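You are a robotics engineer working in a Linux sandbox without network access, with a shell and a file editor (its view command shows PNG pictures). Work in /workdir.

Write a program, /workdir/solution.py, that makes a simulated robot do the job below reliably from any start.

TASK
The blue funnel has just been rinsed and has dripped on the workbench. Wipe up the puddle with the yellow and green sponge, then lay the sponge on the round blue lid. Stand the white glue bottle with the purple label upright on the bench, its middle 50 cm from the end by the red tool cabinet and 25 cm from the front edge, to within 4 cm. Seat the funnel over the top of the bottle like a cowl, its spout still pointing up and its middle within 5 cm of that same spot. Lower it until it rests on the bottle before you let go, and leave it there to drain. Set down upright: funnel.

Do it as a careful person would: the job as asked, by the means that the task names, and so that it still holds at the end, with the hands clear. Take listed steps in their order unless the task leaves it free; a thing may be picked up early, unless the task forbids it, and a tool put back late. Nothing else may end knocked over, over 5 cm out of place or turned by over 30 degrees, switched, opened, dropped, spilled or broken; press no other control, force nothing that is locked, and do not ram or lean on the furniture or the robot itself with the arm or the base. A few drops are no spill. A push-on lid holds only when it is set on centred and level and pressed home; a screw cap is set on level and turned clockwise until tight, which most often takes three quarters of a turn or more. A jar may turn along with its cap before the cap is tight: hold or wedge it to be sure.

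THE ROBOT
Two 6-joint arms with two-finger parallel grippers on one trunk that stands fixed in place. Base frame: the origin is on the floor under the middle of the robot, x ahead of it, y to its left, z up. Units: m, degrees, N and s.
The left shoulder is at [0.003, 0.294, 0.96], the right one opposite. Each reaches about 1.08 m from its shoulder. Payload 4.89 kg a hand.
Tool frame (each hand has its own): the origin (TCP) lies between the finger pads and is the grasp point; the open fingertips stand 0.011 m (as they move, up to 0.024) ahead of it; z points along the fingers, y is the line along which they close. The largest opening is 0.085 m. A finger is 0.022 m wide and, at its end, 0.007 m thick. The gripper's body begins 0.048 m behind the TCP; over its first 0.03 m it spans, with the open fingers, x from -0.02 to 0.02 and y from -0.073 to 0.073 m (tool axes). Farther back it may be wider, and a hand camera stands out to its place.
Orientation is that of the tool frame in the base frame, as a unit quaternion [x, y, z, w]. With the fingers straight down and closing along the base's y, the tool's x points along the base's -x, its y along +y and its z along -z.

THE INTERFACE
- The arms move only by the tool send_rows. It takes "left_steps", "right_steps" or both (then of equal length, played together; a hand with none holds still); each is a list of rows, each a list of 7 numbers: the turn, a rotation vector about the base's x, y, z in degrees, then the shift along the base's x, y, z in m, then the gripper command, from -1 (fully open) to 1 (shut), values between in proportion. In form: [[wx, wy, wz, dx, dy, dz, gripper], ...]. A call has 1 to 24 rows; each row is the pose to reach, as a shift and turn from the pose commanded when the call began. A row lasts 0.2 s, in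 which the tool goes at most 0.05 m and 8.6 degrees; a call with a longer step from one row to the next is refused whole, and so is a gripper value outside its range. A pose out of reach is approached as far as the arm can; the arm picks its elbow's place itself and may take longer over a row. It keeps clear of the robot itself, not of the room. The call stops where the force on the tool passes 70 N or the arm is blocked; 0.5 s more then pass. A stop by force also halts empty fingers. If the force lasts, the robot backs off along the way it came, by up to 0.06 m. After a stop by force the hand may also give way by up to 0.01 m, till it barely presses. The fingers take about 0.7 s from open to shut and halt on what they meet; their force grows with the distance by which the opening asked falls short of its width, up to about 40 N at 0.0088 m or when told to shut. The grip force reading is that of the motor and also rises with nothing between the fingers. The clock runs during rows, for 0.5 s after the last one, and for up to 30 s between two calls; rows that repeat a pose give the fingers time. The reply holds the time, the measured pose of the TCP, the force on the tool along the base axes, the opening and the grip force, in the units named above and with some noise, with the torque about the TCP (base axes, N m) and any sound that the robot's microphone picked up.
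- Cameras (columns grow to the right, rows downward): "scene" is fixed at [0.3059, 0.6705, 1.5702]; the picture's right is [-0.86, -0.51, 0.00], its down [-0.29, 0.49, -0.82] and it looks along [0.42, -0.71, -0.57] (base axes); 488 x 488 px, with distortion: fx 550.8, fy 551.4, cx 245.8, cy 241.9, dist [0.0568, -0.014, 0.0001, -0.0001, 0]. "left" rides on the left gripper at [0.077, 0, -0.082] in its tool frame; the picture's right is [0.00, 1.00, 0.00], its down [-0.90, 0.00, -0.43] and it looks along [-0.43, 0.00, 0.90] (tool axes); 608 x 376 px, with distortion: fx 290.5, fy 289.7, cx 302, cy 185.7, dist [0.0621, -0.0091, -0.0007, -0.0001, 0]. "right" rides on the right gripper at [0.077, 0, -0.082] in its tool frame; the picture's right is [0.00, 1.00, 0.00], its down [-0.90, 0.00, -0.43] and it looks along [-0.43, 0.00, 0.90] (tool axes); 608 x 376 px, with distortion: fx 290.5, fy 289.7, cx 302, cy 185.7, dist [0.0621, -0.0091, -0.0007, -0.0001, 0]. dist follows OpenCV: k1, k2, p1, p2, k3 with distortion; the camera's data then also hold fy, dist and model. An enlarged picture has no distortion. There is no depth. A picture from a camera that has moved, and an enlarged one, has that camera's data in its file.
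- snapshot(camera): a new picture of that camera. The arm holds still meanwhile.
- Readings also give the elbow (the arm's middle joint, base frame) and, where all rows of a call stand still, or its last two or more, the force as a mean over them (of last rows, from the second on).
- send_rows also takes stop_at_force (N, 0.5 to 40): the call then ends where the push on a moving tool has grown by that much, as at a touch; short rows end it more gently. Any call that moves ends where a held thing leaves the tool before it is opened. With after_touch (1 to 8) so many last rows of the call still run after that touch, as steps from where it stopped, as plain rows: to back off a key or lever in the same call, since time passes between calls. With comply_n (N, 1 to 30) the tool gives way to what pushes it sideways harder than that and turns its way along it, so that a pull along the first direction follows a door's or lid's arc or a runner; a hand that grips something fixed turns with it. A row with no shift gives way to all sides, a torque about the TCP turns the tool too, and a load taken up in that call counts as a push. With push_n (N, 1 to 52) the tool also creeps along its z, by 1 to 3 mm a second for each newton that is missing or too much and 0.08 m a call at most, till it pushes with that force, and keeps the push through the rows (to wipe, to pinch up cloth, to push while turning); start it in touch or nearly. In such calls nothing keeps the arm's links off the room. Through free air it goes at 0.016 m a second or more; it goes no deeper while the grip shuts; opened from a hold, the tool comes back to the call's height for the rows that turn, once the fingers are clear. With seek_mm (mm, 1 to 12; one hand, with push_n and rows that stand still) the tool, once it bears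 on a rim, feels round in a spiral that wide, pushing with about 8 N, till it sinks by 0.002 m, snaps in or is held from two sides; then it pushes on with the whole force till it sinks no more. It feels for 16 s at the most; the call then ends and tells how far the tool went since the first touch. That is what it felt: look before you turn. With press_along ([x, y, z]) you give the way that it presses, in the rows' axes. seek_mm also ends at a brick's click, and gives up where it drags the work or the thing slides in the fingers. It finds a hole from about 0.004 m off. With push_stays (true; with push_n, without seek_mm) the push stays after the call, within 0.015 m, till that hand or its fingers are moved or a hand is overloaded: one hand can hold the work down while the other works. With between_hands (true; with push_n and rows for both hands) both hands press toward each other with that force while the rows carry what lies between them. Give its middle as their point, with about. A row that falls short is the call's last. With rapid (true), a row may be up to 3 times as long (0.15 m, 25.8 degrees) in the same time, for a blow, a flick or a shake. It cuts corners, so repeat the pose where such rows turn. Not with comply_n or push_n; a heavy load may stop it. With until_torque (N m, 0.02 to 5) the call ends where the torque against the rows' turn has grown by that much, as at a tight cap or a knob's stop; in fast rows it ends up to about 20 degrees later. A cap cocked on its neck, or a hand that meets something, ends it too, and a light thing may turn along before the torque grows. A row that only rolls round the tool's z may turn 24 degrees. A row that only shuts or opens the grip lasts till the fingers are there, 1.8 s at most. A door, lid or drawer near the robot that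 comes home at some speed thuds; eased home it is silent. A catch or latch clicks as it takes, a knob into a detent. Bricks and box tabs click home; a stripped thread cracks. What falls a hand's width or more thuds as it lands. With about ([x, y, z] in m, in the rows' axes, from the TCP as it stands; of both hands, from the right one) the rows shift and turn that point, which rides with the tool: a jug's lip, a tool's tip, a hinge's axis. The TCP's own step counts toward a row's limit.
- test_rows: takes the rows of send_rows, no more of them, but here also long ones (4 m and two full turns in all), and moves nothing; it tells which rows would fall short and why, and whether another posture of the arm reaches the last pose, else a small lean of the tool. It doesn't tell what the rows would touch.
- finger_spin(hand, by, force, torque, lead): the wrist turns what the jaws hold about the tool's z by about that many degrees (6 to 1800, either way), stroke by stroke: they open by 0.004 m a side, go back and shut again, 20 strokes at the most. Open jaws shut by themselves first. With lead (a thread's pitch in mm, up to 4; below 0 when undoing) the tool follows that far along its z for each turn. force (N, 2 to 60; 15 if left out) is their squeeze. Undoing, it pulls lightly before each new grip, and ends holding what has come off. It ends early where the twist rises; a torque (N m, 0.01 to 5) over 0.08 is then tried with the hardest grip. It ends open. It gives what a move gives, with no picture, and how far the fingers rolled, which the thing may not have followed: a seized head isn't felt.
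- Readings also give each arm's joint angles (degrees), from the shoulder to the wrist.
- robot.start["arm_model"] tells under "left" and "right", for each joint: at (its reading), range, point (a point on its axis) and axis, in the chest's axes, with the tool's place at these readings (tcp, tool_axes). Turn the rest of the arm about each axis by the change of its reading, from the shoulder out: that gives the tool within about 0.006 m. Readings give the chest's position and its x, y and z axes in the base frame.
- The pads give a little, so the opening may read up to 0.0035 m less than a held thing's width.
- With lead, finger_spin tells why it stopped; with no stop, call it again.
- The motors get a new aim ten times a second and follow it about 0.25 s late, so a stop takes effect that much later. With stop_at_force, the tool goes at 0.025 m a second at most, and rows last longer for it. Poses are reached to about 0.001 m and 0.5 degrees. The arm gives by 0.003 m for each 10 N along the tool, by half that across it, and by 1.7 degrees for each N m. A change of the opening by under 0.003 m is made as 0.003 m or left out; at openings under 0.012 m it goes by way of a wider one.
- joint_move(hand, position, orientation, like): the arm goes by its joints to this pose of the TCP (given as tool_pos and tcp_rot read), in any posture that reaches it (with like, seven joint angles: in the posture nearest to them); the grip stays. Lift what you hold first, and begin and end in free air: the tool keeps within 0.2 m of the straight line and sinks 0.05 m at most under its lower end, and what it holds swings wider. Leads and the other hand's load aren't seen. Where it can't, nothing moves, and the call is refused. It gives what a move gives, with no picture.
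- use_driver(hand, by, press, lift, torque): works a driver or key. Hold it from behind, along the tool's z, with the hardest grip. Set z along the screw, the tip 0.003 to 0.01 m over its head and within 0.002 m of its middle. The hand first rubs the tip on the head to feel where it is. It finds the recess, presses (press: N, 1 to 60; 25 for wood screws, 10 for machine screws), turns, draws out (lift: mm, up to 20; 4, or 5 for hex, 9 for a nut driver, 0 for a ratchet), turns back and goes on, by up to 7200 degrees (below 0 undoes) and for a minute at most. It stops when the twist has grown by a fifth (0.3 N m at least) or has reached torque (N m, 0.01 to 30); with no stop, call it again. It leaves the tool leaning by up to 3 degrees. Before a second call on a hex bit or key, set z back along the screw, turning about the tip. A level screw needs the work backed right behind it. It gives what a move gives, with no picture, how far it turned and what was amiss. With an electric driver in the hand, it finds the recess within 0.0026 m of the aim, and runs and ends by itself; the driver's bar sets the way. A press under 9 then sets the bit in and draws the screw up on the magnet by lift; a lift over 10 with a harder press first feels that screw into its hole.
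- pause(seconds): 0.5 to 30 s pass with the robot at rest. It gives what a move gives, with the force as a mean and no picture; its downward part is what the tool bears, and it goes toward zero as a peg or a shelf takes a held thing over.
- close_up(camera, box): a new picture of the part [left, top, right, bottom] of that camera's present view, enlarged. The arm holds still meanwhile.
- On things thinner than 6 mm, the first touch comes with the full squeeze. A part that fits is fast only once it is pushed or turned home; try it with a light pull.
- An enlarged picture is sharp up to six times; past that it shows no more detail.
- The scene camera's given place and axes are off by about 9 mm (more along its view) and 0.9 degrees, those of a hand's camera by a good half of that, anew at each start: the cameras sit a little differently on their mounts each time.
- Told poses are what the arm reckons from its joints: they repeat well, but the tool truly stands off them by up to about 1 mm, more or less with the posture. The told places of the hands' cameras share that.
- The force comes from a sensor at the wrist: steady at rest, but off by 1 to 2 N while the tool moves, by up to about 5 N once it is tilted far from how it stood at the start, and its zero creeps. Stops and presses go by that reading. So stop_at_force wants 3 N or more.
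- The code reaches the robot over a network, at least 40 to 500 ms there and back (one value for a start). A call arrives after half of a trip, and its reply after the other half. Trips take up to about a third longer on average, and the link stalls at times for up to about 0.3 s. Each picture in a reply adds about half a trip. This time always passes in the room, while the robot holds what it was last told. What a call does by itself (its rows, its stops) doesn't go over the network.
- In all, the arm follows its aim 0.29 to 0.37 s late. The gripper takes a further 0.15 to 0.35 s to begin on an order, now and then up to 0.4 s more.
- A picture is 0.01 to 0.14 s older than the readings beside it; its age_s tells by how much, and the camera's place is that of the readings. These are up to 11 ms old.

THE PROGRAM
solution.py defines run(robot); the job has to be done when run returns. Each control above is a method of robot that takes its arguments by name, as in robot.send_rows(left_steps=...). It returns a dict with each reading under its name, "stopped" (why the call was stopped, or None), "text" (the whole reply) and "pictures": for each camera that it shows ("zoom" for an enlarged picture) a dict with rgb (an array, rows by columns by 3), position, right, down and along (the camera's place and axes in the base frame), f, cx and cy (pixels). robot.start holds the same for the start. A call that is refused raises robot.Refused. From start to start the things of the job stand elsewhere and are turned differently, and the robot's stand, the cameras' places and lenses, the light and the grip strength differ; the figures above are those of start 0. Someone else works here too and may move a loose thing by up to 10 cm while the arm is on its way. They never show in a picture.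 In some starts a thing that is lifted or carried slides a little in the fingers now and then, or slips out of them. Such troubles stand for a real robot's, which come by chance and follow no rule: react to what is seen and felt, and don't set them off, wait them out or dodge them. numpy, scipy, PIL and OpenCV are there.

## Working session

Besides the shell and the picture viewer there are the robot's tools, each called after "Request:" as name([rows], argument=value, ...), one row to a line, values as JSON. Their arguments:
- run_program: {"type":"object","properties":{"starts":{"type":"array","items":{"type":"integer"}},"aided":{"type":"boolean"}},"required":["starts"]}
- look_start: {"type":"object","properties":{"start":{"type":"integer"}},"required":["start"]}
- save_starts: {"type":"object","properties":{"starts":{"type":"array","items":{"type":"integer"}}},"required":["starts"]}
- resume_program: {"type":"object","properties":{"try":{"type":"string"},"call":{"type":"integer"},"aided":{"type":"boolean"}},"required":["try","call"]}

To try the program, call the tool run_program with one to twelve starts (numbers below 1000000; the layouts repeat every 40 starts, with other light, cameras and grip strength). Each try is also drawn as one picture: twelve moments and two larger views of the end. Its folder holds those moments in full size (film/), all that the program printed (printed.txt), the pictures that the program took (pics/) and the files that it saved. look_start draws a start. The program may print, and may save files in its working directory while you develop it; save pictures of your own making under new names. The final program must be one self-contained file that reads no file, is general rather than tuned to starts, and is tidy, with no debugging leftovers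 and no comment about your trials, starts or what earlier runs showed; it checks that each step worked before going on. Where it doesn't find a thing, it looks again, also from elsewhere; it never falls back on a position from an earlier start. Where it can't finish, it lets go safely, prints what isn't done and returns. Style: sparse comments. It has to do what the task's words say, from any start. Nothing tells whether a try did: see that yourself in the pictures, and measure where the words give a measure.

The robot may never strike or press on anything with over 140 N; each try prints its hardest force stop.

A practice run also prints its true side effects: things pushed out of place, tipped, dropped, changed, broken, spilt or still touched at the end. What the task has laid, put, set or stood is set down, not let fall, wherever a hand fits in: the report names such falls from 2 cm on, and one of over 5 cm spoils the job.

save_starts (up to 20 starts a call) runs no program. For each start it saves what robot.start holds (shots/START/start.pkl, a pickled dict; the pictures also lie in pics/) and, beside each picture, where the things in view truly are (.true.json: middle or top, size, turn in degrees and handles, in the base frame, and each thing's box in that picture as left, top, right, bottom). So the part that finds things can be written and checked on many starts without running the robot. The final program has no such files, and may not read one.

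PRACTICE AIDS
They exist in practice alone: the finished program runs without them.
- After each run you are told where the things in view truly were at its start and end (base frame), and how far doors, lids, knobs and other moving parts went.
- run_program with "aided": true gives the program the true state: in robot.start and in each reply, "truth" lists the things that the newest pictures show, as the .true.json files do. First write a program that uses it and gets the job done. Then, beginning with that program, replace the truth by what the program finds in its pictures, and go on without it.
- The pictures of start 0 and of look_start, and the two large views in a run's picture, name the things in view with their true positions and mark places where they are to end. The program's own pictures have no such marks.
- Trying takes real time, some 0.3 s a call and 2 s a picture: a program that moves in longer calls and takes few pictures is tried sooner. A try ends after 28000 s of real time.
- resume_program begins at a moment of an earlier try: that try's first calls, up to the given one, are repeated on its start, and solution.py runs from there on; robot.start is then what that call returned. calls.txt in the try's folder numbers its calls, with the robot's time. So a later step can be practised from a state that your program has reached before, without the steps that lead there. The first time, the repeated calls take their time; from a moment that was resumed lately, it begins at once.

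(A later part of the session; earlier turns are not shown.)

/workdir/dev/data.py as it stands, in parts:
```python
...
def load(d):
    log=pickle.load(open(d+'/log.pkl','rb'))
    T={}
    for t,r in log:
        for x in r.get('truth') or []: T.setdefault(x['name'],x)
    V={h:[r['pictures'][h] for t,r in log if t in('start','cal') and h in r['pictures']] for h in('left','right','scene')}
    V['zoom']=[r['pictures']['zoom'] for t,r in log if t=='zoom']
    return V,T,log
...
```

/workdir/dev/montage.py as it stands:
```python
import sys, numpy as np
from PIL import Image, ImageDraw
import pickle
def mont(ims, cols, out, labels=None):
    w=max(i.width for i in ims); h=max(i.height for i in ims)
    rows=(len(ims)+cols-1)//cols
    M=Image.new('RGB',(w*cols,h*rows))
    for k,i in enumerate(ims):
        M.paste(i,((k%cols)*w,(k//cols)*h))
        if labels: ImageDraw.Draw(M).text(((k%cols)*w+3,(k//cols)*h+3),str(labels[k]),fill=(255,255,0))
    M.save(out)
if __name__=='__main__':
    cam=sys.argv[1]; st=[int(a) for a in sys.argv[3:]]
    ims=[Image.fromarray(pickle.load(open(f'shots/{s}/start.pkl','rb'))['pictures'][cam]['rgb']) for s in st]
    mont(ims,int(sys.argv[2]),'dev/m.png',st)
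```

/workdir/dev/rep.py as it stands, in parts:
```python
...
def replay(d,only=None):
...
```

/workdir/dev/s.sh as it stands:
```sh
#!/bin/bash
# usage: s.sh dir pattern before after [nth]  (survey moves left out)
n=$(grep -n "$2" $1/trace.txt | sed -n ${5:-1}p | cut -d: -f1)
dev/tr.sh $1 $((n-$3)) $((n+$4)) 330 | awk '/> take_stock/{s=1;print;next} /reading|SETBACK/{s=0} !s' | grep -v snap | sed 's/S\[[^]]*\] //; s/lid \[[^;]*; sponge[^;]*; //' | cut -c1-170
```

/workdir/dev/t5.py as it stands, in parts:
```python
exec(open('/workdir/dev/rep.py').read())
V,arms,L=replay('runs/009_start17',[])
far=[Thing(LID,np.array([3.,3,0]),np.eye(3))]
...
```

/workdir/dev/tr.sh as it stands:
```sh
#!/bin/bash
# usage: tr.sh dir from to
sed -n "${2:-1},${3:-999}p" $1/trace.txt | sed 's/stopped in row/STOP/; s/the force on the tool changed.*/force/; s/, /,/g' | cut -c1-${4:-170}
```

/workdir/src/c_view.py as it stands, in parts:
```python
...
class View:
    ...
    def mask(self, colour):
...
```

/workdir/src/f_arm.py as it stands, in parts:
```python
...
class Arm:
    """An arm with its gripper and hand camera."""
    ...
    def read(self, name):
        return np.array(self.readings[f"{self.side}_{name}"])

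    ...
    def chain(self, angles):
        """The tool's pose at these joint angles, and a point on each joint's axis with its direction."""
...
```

View /workdir/dev/m.png

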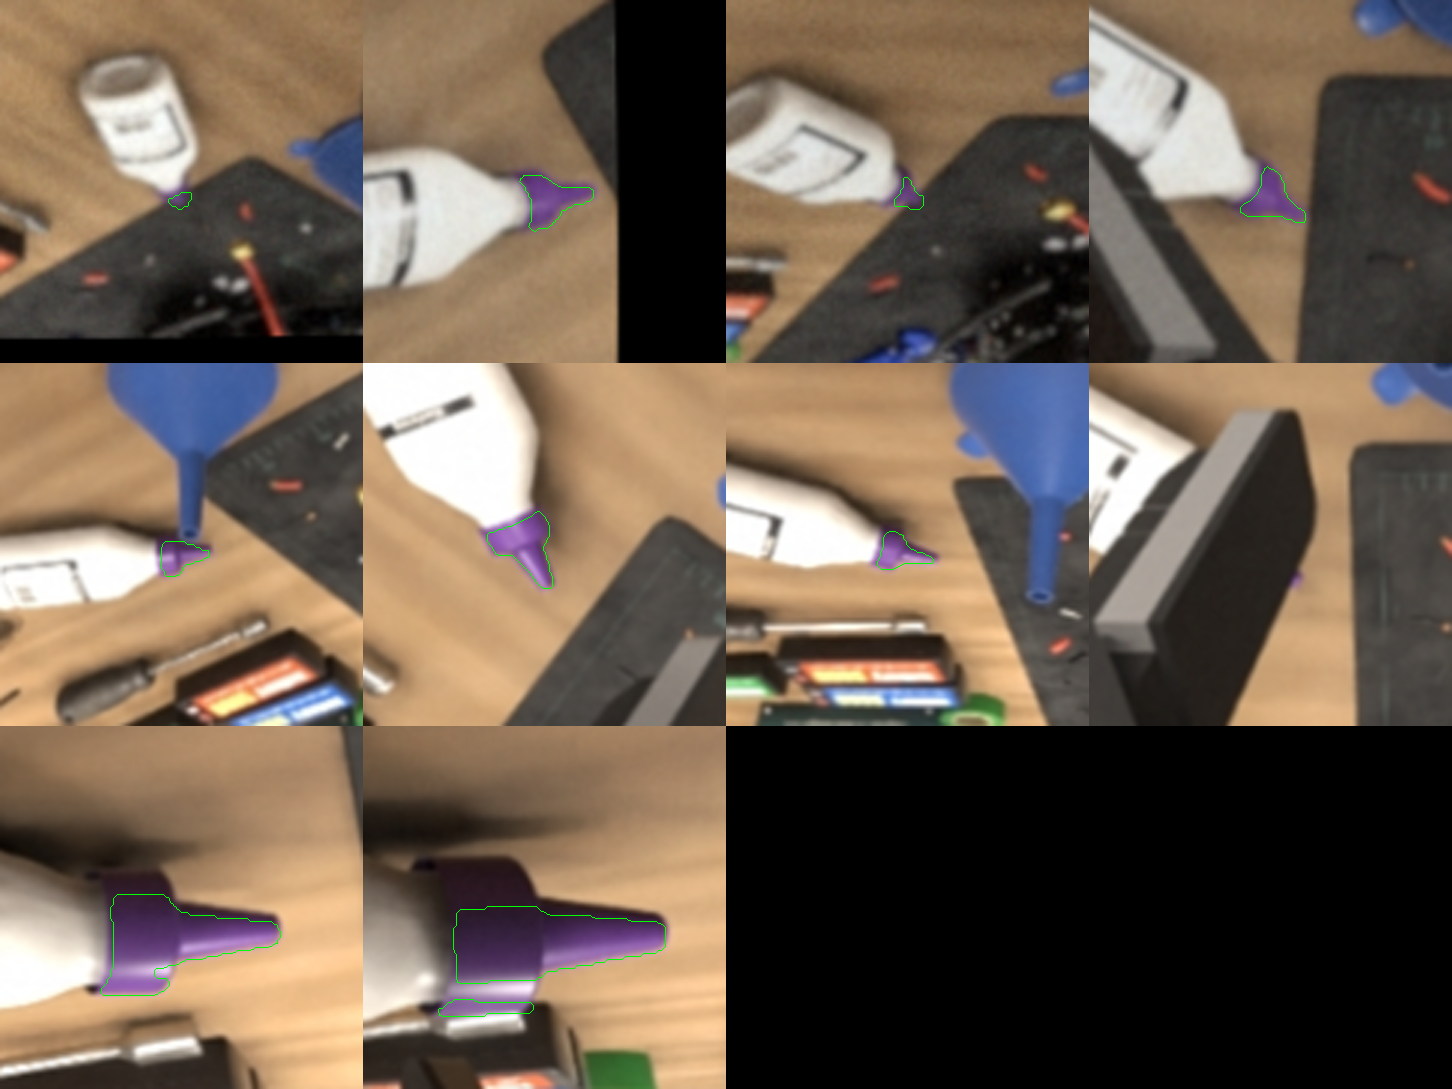

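```bash
cd /workdir && echo START19; dev/s.sh runs/012_start19 "> carry left.*0\.8[89]" 0 125 | cut -c1-150; python - <<'EOF'
import pickle
L=pickle.load(open('/workdir/runs/012_start10/log.pkl','rb'))
for i in (0,130):
    print([t for t in L['log'][i][2]['truth'] if t['name']=='glue bottle'])
EOF
```

```text
START19
   > carry left [ 0.739 -0.052  0.89 ]
 62  126.2 l 12 [630.4,9.2,1098.8] F [-1.6,1.4,-1.5] w 0.018 44.8 | G[737,-51,887]0 F[622,14,1062]0 
   = measure_load True ['funnel [629.5,7.3,999.0] tilt 2.0 m 0.00']
 64  129.7 l 12 [736.8,-52.0,1099.6] F [-2.5,1.2,-1.0] w 0.018 45.3 | G[737,-51,887]0 F[730,-46,1063]2 
 65  130.7 l 1 [736.8,-52.1,1099.5] F [-2.4,1.2,-1.1] w 0.018 44.8 | G[737,-51,887]0 F[730,-46,1063]2 
 66  132.9 l 3 [736.8,-52.1,1099.6] F [-2.6,0.9,-0.9] w 0.0853 0.1 | G[737,-51,887]0 F[730,-44,952]1  heard: thud
   > free_hands
 68  140.6 l 16 [449.4,379.3,1180.1] F [-0.1,-0.6,-0.7] w 0.0853 0.1 | G[737,-51,887]0 F[730,-44,952]1 
   > take_stock
   = new_reading funnel [736.0,-49.8,890.5] tilt 0.5 m 0.84; glue bottle [736.3,-50.3,800.0] tilt 0.0 m 0.00 spot [ 0.7368 -0.0495  0.8   ]
   > seat_funnel
   > stand_up funnel
 87  174.2 l 10 [535.7,89.7,1093.8] F [-2.5,0.9,-0.6] w 0.0853 0.1 | G[737,-51,887]0 F[730,-44,952]1 
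 89  177.3 l 10 [449.8,379.5,1179.7] F [-0.5,-1.5,-0.6] w 0.0853 0.0 | G[737,-51,887]0 F[730,-44,952]1 
 90  180.5 r 12 [596.4,-251.6,1092.9] F [-0.2,-0.5,1.4] w 0.0853 0.0 | G[737,-51,887]0 F[730,-44,952]1 
   > pick left funnel
   > close_in left funnel 
 92  184.3 l 14 [677.9,-10.1,1059.0] F [-2.7,1.6,-0.4] w 0.0853 0.0 | G[737,-51,887]0 F[730,-44,952]1 
   = sight funnel [735.4,-50.3,890.5] tilt 0.5 m 0.75
 94  187.4 l 10 [707.4,-30.8,1024.2] F [-2.3,1.2,-0.4] w 0.0853 0.1 | G[737,-51,887]0 F[730,-44,952]1 
   = sight funnel [735.6,-50.4,890.5] tilt 0.5 m 0.87
 96  190.5 l 10 [735.3,-51.0,988.7] F [-2.7,1.5,-0.5] w 0.0853 0.0 | G[737,-51,887]0 F[730,-44,952]1 
   = sight funnel [736.2,-50.9,890.7] tilt 0.5 m 0.89
 98  191.8 l 1 [736.6,-50.5,988.5] F [-2.6,1.7,-0.2] w 0.0853 0.1 | G[737,-51,887]0 F[730,-44,952]1 
 99  194.6 l 3 [736.6,-50.4,988.6] F [-2.6,1.8,-0.2] w 0.018 45.0 | G[737,-51,888]0 F[730,-44,953]1 
   > carry left [ 0.736 -0.05   0.89 ]
100  196.5 l 4 [736.3,-50.3,1098.1] F [-2.5,1.1,-1.6] w 0.018 44.4 | G[737,-51,887]0 F[730,-44,1062]1 
   = measure_load True ['funnel [736.7,-50.9,1000.0] tilt 1.0 m 0.00']
102  198.2 l 3 [735.3,-48.4,1097.8] F [-2.2,0.8,-1.5] w 0.018 45.3 | G[737,-51,887]0 F[729,-43,1062]1 
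   = measure_load True ['funnel [735.6,-50.2,999.7] tilt 0.5 m 0.00']
   = sight glue bottle [736.5,-49.5,800.0] tilt 0.0 m 0.86
105  201.9 l 11 [737.0,-48.1,1017.5] F [-2.5,1.1,-0.6] w 0.018 44.6 | G[737,-51,887]0 F[730,-43,981]0 
106  204.2 l 9 [736.6,-48.3,988.6] F [-2.0,1.2,1.2] w 0.018 44.7 | G[737,-50,888]0 F[730,-43,952]0 STOP 8 (left hand): force
107  205.4 l 4 [736.6,-48.4,988.4] F [-2.0,1.1,0.6] w 0.018 44.8 | G[737,-50,888]0 F[730,-43,952]0 STOP 3 (left hand): force
   = lower 0.8 mm
   > let_go left 
108  206.4 l 1 [736.5,-48.5,988.5] F [-2.1,0.9,2.4] w 0.018 44.7 | G[737,-50,888]0 F[730,-43,952]0 
109  208.6 l 3 [737.0,-48.2,987.9] F [-2.2,1.3,-0.2] w 0.0853 0.1 | G[737,-50,887]0 F[730,-44,952]1 
110  210.4 l 5 [678.9,-6.0,1057.7] F [-2.3,1.1,-0.5] w 0.0853 0.1 | G[737,-50,887]0 F[730,-44,952]1 
   > free_hands
111  211.9 l 3 [655.8,9.9,1085.4] F [-2.3,1.6,-0.5] w 0.0853 0.1 | G[737,-50,887]0 F[730,-44,952]1 
112  215.3 l 13 [449.8,380.3,1180.1] F [-0.8,-0.2,-1.3] w 0.0853 0.1 | G[737,-50,887]0 F[730,-44,952]1 
113  218.5 r 12 [450.1,-380.1,1180.0] F [-0.8,0.3,0.1] w 0.0853 0.1 | G[737,-50,887]0 F[730,-44,952]1 
   > take_stock
   = new_reading funnel [736.4,-50.5,890.5] tilt 0.5 m 0.84; glue bottle [736.2,-49.8,800.0] tilt 0.0 m 0.00 spot [ 0.7368 -0.0495  0.8   ]
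[{'name': 'glue bottle', 'centre': [0.639, 0.31, 0.887], 'size': [0.066, 0.042, 0.175], 'yaw': 170.0, 'tilt': 0, 'foot_top_z': [0.8, 0.975]}]
[{'name': 'glue bottle', 'centre': [0.844, 0.009, 0.821], 'size': [0.066, 0.042, 0.175], 'yaw': 150.0, 'tilt': 90, 'foot_top_z': [0.798, 0.843]}]
```

```bash
cd /workdir && echo START15; dev/s.sh runs/012_start15 "> carry left.*0\.8[89]" 0 105 | cut -c1-150
```

```text
START15
   > carry left [ 0.737 -0.1    0.891]
 65  130.1 l 21 [649.5,-0.5,1099.3] F [0.5,-0.7,-0.9] w 0.018 24.8 | G[738,-101,887]0 F[656,8,1063]0 
   = measure_load True ['funnel [644.7,-0.0,1000.4] tilt 21.2 m 0.00']
 67  133.9 l 14 [710.9,-82.1,1094.7] F [0.9,-1.0,0.7] w 0.018 25.2 | G[738,-101,887]0 F[728,-81,1062]21 
 68  135.7 l 5 [711.1,-37.0,1095.1] F [-0.4,-0.4,-0.2] w 0.018 24.7 | G[738,-101,887]0 F[728,-36,1062]21 
 69  138.1 l 3 [711.1,-37.0,1095.1] F [-0.4,-0.5,0.0] w 0.0852 0.0 | G[738,-106,887]0 F[813,138,844]123 
   > free_hands
 71  145.4 l 15 [449.6,379.9,1179.5] F [0.0,-0.5,-0.3] w 0.0852 0.1 | G[738,-106,887]0 F[706,173,825]113 
   > take_stock
   = new_reading funnel [697.0,227.7,858.5] tilt 113.4 m 0.80; glue bottle [737.1,-106.3,801.0] tilt 0.2 m 0.69 spot [ 0.7371 -0.1     0.801 ]
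   > seat_funnel
   > stand_up funnel
   > pick left funnel 
   > close_in left funnel 
 90  180.9 l 19 [738.0,85.1,914.1] F [-1.0,-0.8,-0.8] w 0.0852 0.1 | G[738,-106,887]0 F[706,173,825]113 
   = sight funnel [697.6,225.8,858.5] tilt 113.4 m 0.93
 92  184.2 l 11 [731.2,111.2,871.7] F [-0.9,-1.2,-1.2] w 0.0852 0.0 | G[738,-106,887]0 F[706,173,825]113 
   = sight funnel [697.7,225.3,858.5] tilt 113.4 m 0.93
 94  187.2 l 10 [723.2,138.9,832.5] F [-1.1,-0.3,-1.0] w 0.0852 0.0 | G[738,-106,887]0 F[706,173,825]113 
 95  189.6 l 3 [723.2,138.9,832.5] F [-1.0,-0.6,-0.7] w 0.0176 24.6 | G[738,-106,887]0 F[706,173,825]113 
 96  195.4 l 24 [722.8,138.9,940.7] F [-0.3,-0.7,1.4] w 0.0176 24.8 | G[738,-106,887]0 F[724,116,910]1 
   > put_aside left
   > carry left [0.69  0.13  0.801]
   ! SETBACK in carry : there is no clear way within reach
   > free_hands
   > put_aside left
   > carry left [0.69  0.13  0.801]
   ! SETBACK in carry : there is no clear way within reach
   > put_aside left
   > carry left [0.69  0.13  0.801]
   ! SETBACK in carry : there is no clear way within reach
 97  199.6 l 13 [723.1,138.5,895.9] F [0.0,-0.9,1.8] w 0.0176 24.7 | G[738,-106,887]0 F[725,116,865]0 STOP 12 (left hand): force
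 98  201.7 l 4 [724.0,139.3,906.9] F [1.4,-1.0,0.6] w 0.0176 25.0 | G[738,-106,887]0 F[726,116,876]0 STOP 4 (left hand): the arm was blocked (forearm 
   ! SETBACK in lower : the left arm fell short: STOP 4 (left hand): the arm was blocked (forearm on something outside); the commanded pose is now the
 99  204.1 l 3 [724.0,139.3,907.2] F [0.8,-1.5,0.2] w 0.0852 0.1 | G[738,-106,887]0 F[719,112,864]1 
100  205.2 l 2 [708.9,175.3,915.5] F [0.7,-1.3,0.5] w 0.0852 0.2 | G[738,-106,887]0 F[719,112,864]1 
101  210.1 l 20 [450.0,379.7,1180.0] F [0.6,-0.1,-0.4] w 0.0852 0.0 | G[738,-106,887]0 F[719,112,864]1 
   > take_stock
   = new_reading funnel [723.5,121.0,803.2] tilt 0.9 m 0.79; glue bottle [737.2,-106.3,801.0] tilt 0.2 m 0.70 spot [ 0.7371 -0.1     0.801 ]
   > seat_funnel
   > stand_up funnel
120  242.6 l 11 [543.8,44.0,1094.1] F [0.1,-1.4,1.2] w 0.0852 0.0 | G[738,-106,887]0 F[719,112,864]1 
122  245.8 l 11 [449.6,379.8,1180.1] F [-0.3,-0.8,0.5] w 0.0852 0.0 | G[738,-106,887]0 F[719,112,864]1 
123  248.7 r 11 [585.9,-300.6,1094.5] F [-3.6,1.1,-1.4] w 0.0852 0.1 | G[738,-106,887]0 F[719,112,864]1 
   = sight glue bottle [738.0,-106.3,801.0] tilt 0.2 m 0.78
   > pick left funnel
   > close_in left funnel 
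125  252.2 l 12 [657.3,150.2,972.5] F [-0.3,-0.4,0.6] w 0.0852 0.1 | G[738,-106,887]0 F[719,112,864]1 
   = sight funnel [722.3,121.8,803.2] tilt 0.9 m 0.67
127  255.2 l 10 [689.1,135.9,936.2] F [0.4,-1.2,1.0] w 0.0852 0.0 | G[738,-106,887]0 F[719,112,864]1 
   = sight funnel [722.4,121.9,803.2] tilt 0.9 m 0.71
129  258.4 l 11 [721.7,120.7,900.1] F [-0.5,-1.1,-0.4] w 0.0852 0.0 | G[738,-106,887]0 F[719,112,864]1 
   = sight funnel [722.9,122.0,802.1] tilt 0.9 m 0.87
131  259.5 l 1 [721.7,121.8,900.2] F [0.6,-1.1,0.6] w 0.0852 0.0 | G[738,-106,887]0 F[719,112,864]1 
132  261.7 l 3 [721.7,121.7,900.2] F [0.3,-0.9,1.0] w 0.018 24.5 | G[738,-106,887]0 F[720,112,864]1 
   > carry left [ 0.738 -0.107  0.89 ]
133  266.4 l 19 [702.3,20.2,1099.4] F [0.2,-1.1,0.0] w 0.018 25.0 | G[738,-106,887]0 F[699,11,1063]1 
   = measure_load True ['funnel [696.7,21.2,1000.8] tilt 19.8 m 0.00']
135  270.7 l 16 [714.6,-89.8,1094.7] F [-0.1,-0.9,0.4] w 0.018 25.2 | G[738,-106,887]0 F[720,-105,1060]20 
```

```bash
cd /workdir && cat > dev/t9.py <<'EOF'
exec(open('/workdir/dev/rep.py').read())
np.set_printoptions(precision=3,suppress=True)
L=pickle.load(open('runs/012_start15/log.pkl','rb')); rd=dict(L['log'][0][2]); arm=Arm(None,'left',rd)
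for name,n,rep,kw in L['log']:
    rd.update(rep)
    if n in (94,96,97,98):
        pose,piv,h=arm.chain(arm.angles); print(n,rep['left_joint angles'],rep['left_elbow'],'lean',np.degrees(np.arccos(-pose.axes[2,2])),'az',pose.azimuth); print(piv); print(rep['stopped'])
EOF
python dev/t9.py; grep -c . runs/012_start15/calls.txt; ls runs/012_start15/film
```

```text
94 [21.1, 54.2, 0.0, 56.6, 88.0, 117.3, -47.7] [0.379, 0.289, 1.209] lean 34.99642271964276 az -74.37358536620842
[[0.06  0.42  0.96 ]
 [0.01  0.291 0.96 ]
 [0.379 0.289 1.209]
 [0.721 0.157 1.069]
 [0.675 0.039 1.069]
 [0.746 0.061 0.949]]
None
96 [-7.3, 46.0, 0.0, 104.5, 200.5, 18.5, -38.6] [0.3641, 0.4519, 1.2551] lean 78.23359185569106 az -68.34444681873428
[[0.06  0.42  0.96 ]
 [0.078 0.283 0.96 ]
 [0.364 0.452 1.255]
 [0.556 0.476 0.914]
 [0.572 0.35  0.914]
 [0.672 0.268 0.97 ]]
None
97 [-7.3, 51.7, 0.0, 103.4, 205.2, 18.5, -38.5] [0.392, 0.4549, 1.2241] lean 78.25843860628034 az -68.32404029648325
[[0.06  0.42  0.96 ]
 [0.078 0.283 0.96 ]
 [0.392 0.455 1.223]
 [0.555 0.476 0.868]
 [0.572 0.35  0.868]
 [0.671 0.268 0.924]]
stopped in row 12 (left hand): the force on the tool changed by as much as was asked; the commanded pose now lies on the row's line, as far along as the tool got
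98 [-7.3, 50.4, 0.0, 103.6, 204.7, 18.6, -38.7] [0.3861, 0.4552, 1.2311] lean 78.34692069384496 az -68.28681588776521
[[0.06  0.42  0.96 ]
 [0.078 0.283 0.96 ]
 [0.386 0.455 1.231]
 [0.556 0.476 0.879]
 [0.572 0.35  0.879]
 [0.672 0.268 0.936]]
stopped in row 4 (left hand): the arm was blocked (forearm on something outside); the commanded pose is now the measured one
164
00_0s.png
01_19s.png
02_46s.png
03_68s.png
04_91s.png
05_110s.png
06_134s.png
07_161s.png
08_195s.png
09_236s.png
10_281s.png
11_317s.png
```

View /workdir/runs/012_start15/film.png

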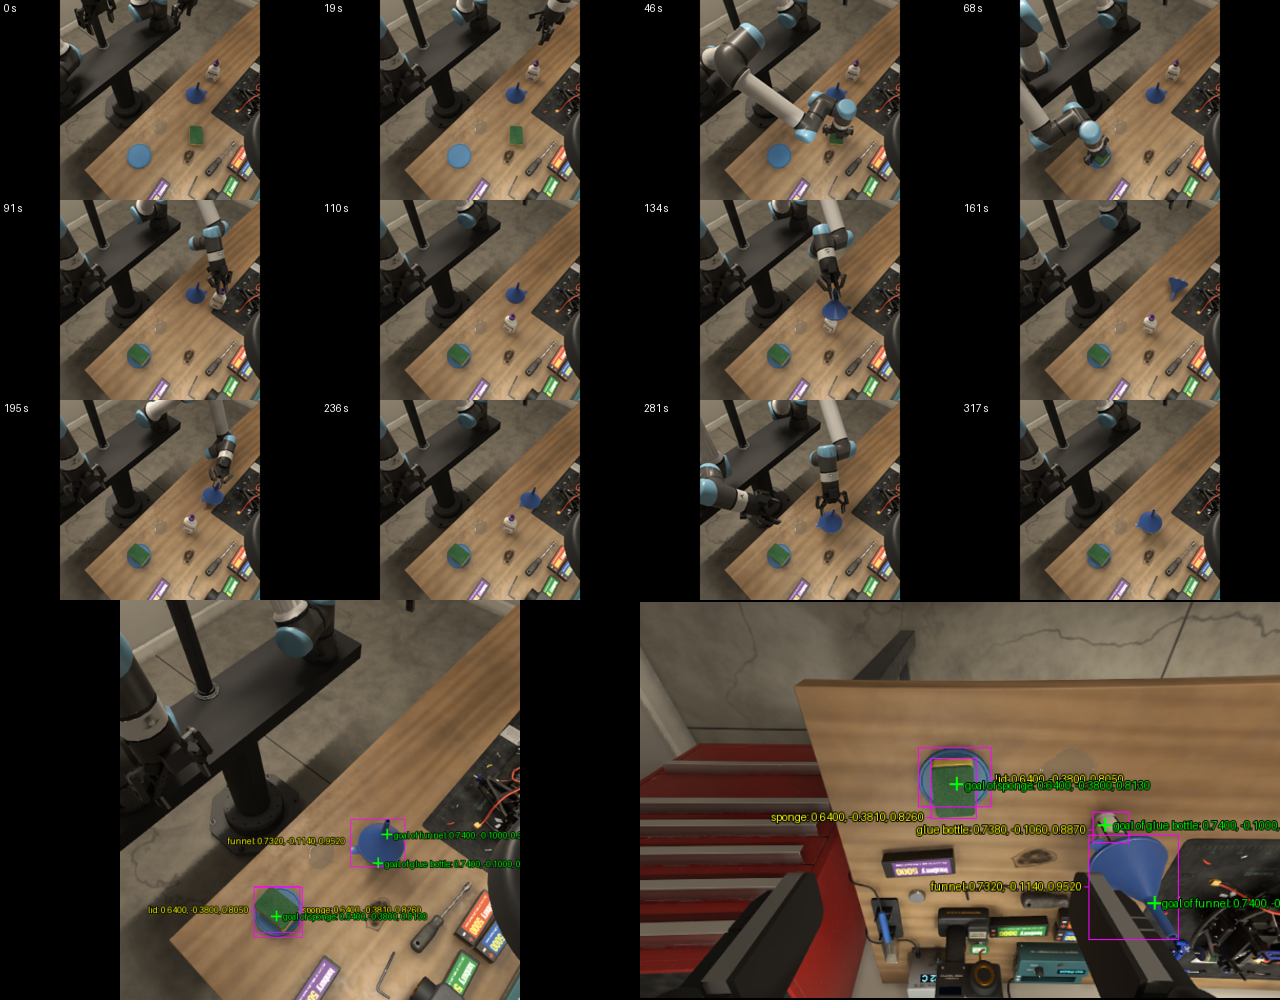

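```bash
cd /workdir && grep -n "\.eye\|\.colour\|shape\.parts" src/*.py | cut -c1-200; cat > dev/t10.py <<'EOF'
exec(open('/workdir/dev/rep.py').read())
np.set_printoptions(precision=2,suppress=True)
ims=[]
for d,ks in (('runs/012_start10',(123,132,139)),('runs/011_start4',(45,58,63)),('runs/009_start17',None)):
    V,arms,L=replay(d,only=set(ks or range(95,115)))
    for k in (ks or [k for k in V if isinstance(k,int)][1:8:3]):
        if k not in V: print('no',d,k,list(V)); continue
        v=V[k]; h,s,val=np.moveaxis(v.hsv,2,0)
        im=(v.rgb*255).astype(np.uint8); m=((s<0.27)&(val>0.4))|(v.mask('purple')>0)
        cs,_=cv2.findContours(m.astype(np.uint8),cv2.RETR_LIST,cv2.CHAIN_APPROX_NONE); cv2.drawContours(im,cs,-1,(0,255,0),1)
        ims.append(Image.fromarray(im))
mont(ims,3,'dev/m.png')
EOF
python dev/t10.py
```

```text
src/b_shapes.py:63:        return [part @ self.axes.T + self.place for part in self.shape.parts]
src/b_shapes.py:72:        return replace(self, place=self.point(self.shape.eye) + step[:3] - self.shape.eye * axes[:, 2], axes=axes)
src/d_fit.py:45:    inside, valid = sample(view.mask(thing.shape.colour), line) > 0.5, sample(view.valid, line) > 0.99
src/d_fit.py:67:    return np.c_[slopes, np.cross(points - thing.point(thing.shape.eye), slopes)]
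src/d_fit.py:80:        colour = sample(view.mask(thing.shape.colour), probes)
src/d_fit.py:90:        rows, wanted = [np.eye(6)], [-drift / freedom]
src/d_fit.py:105:        return [(yawed(yaw), shape.eye) for yaw in ((0, 45, 90, 135) if shape is SPONGE else (0,))]
src/d_fit.py:114:        for pixel, area in view.blobs(shape.colour):
src/d_fit.py:116:                guess = Thing(shape, view.on_level(pixel, level + height) - shape.eye * axes[:, 2], axes)
src/d_fit.py:122:        if sum(apart(guess.point(shape.eye), other.point(shape.eye)) < 0.05 for other in chosen) < 3:
src/d_fit.py:132:        for pixel, area in view.blobs(LID.colour, 3):
src/d_fit.py:135:            guess = fit(Thing(LID, view.place + depth * ray, np.eye(3)), [view], AFLOAT, (16, 8, 6))
src/d_fit.py:147:        rows, wanted = [np.eye(count)], [np.zeros(count)]
src/f_arm.py:138:        axes, shift, pivots, hinges = np.eye(3), np.zeros(3), [], []
src/f_arm.py:156:                step = slopes @ np.linalg.solve(slopes.T @ slopes + 1e-4 * np.eye(6), error)
src/g_scene.py:37:    return turned or apart(a.point(a.shape.eye), b.point(b.shape.eye)) > 0.008
src/g_scene.py:130:            found[BOTTLE] = Thing(BOTTLE, at_height(funnel.point(0.08), self.bench.level), np.eye(3))
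src/g_scene.py:155:        target = self.things[shape].point(shape.eye)
src/h_handling.py:130:        obstacles = self.others(shape) + [Thing(LID, place, np.eye(3)) for place in needed]
```

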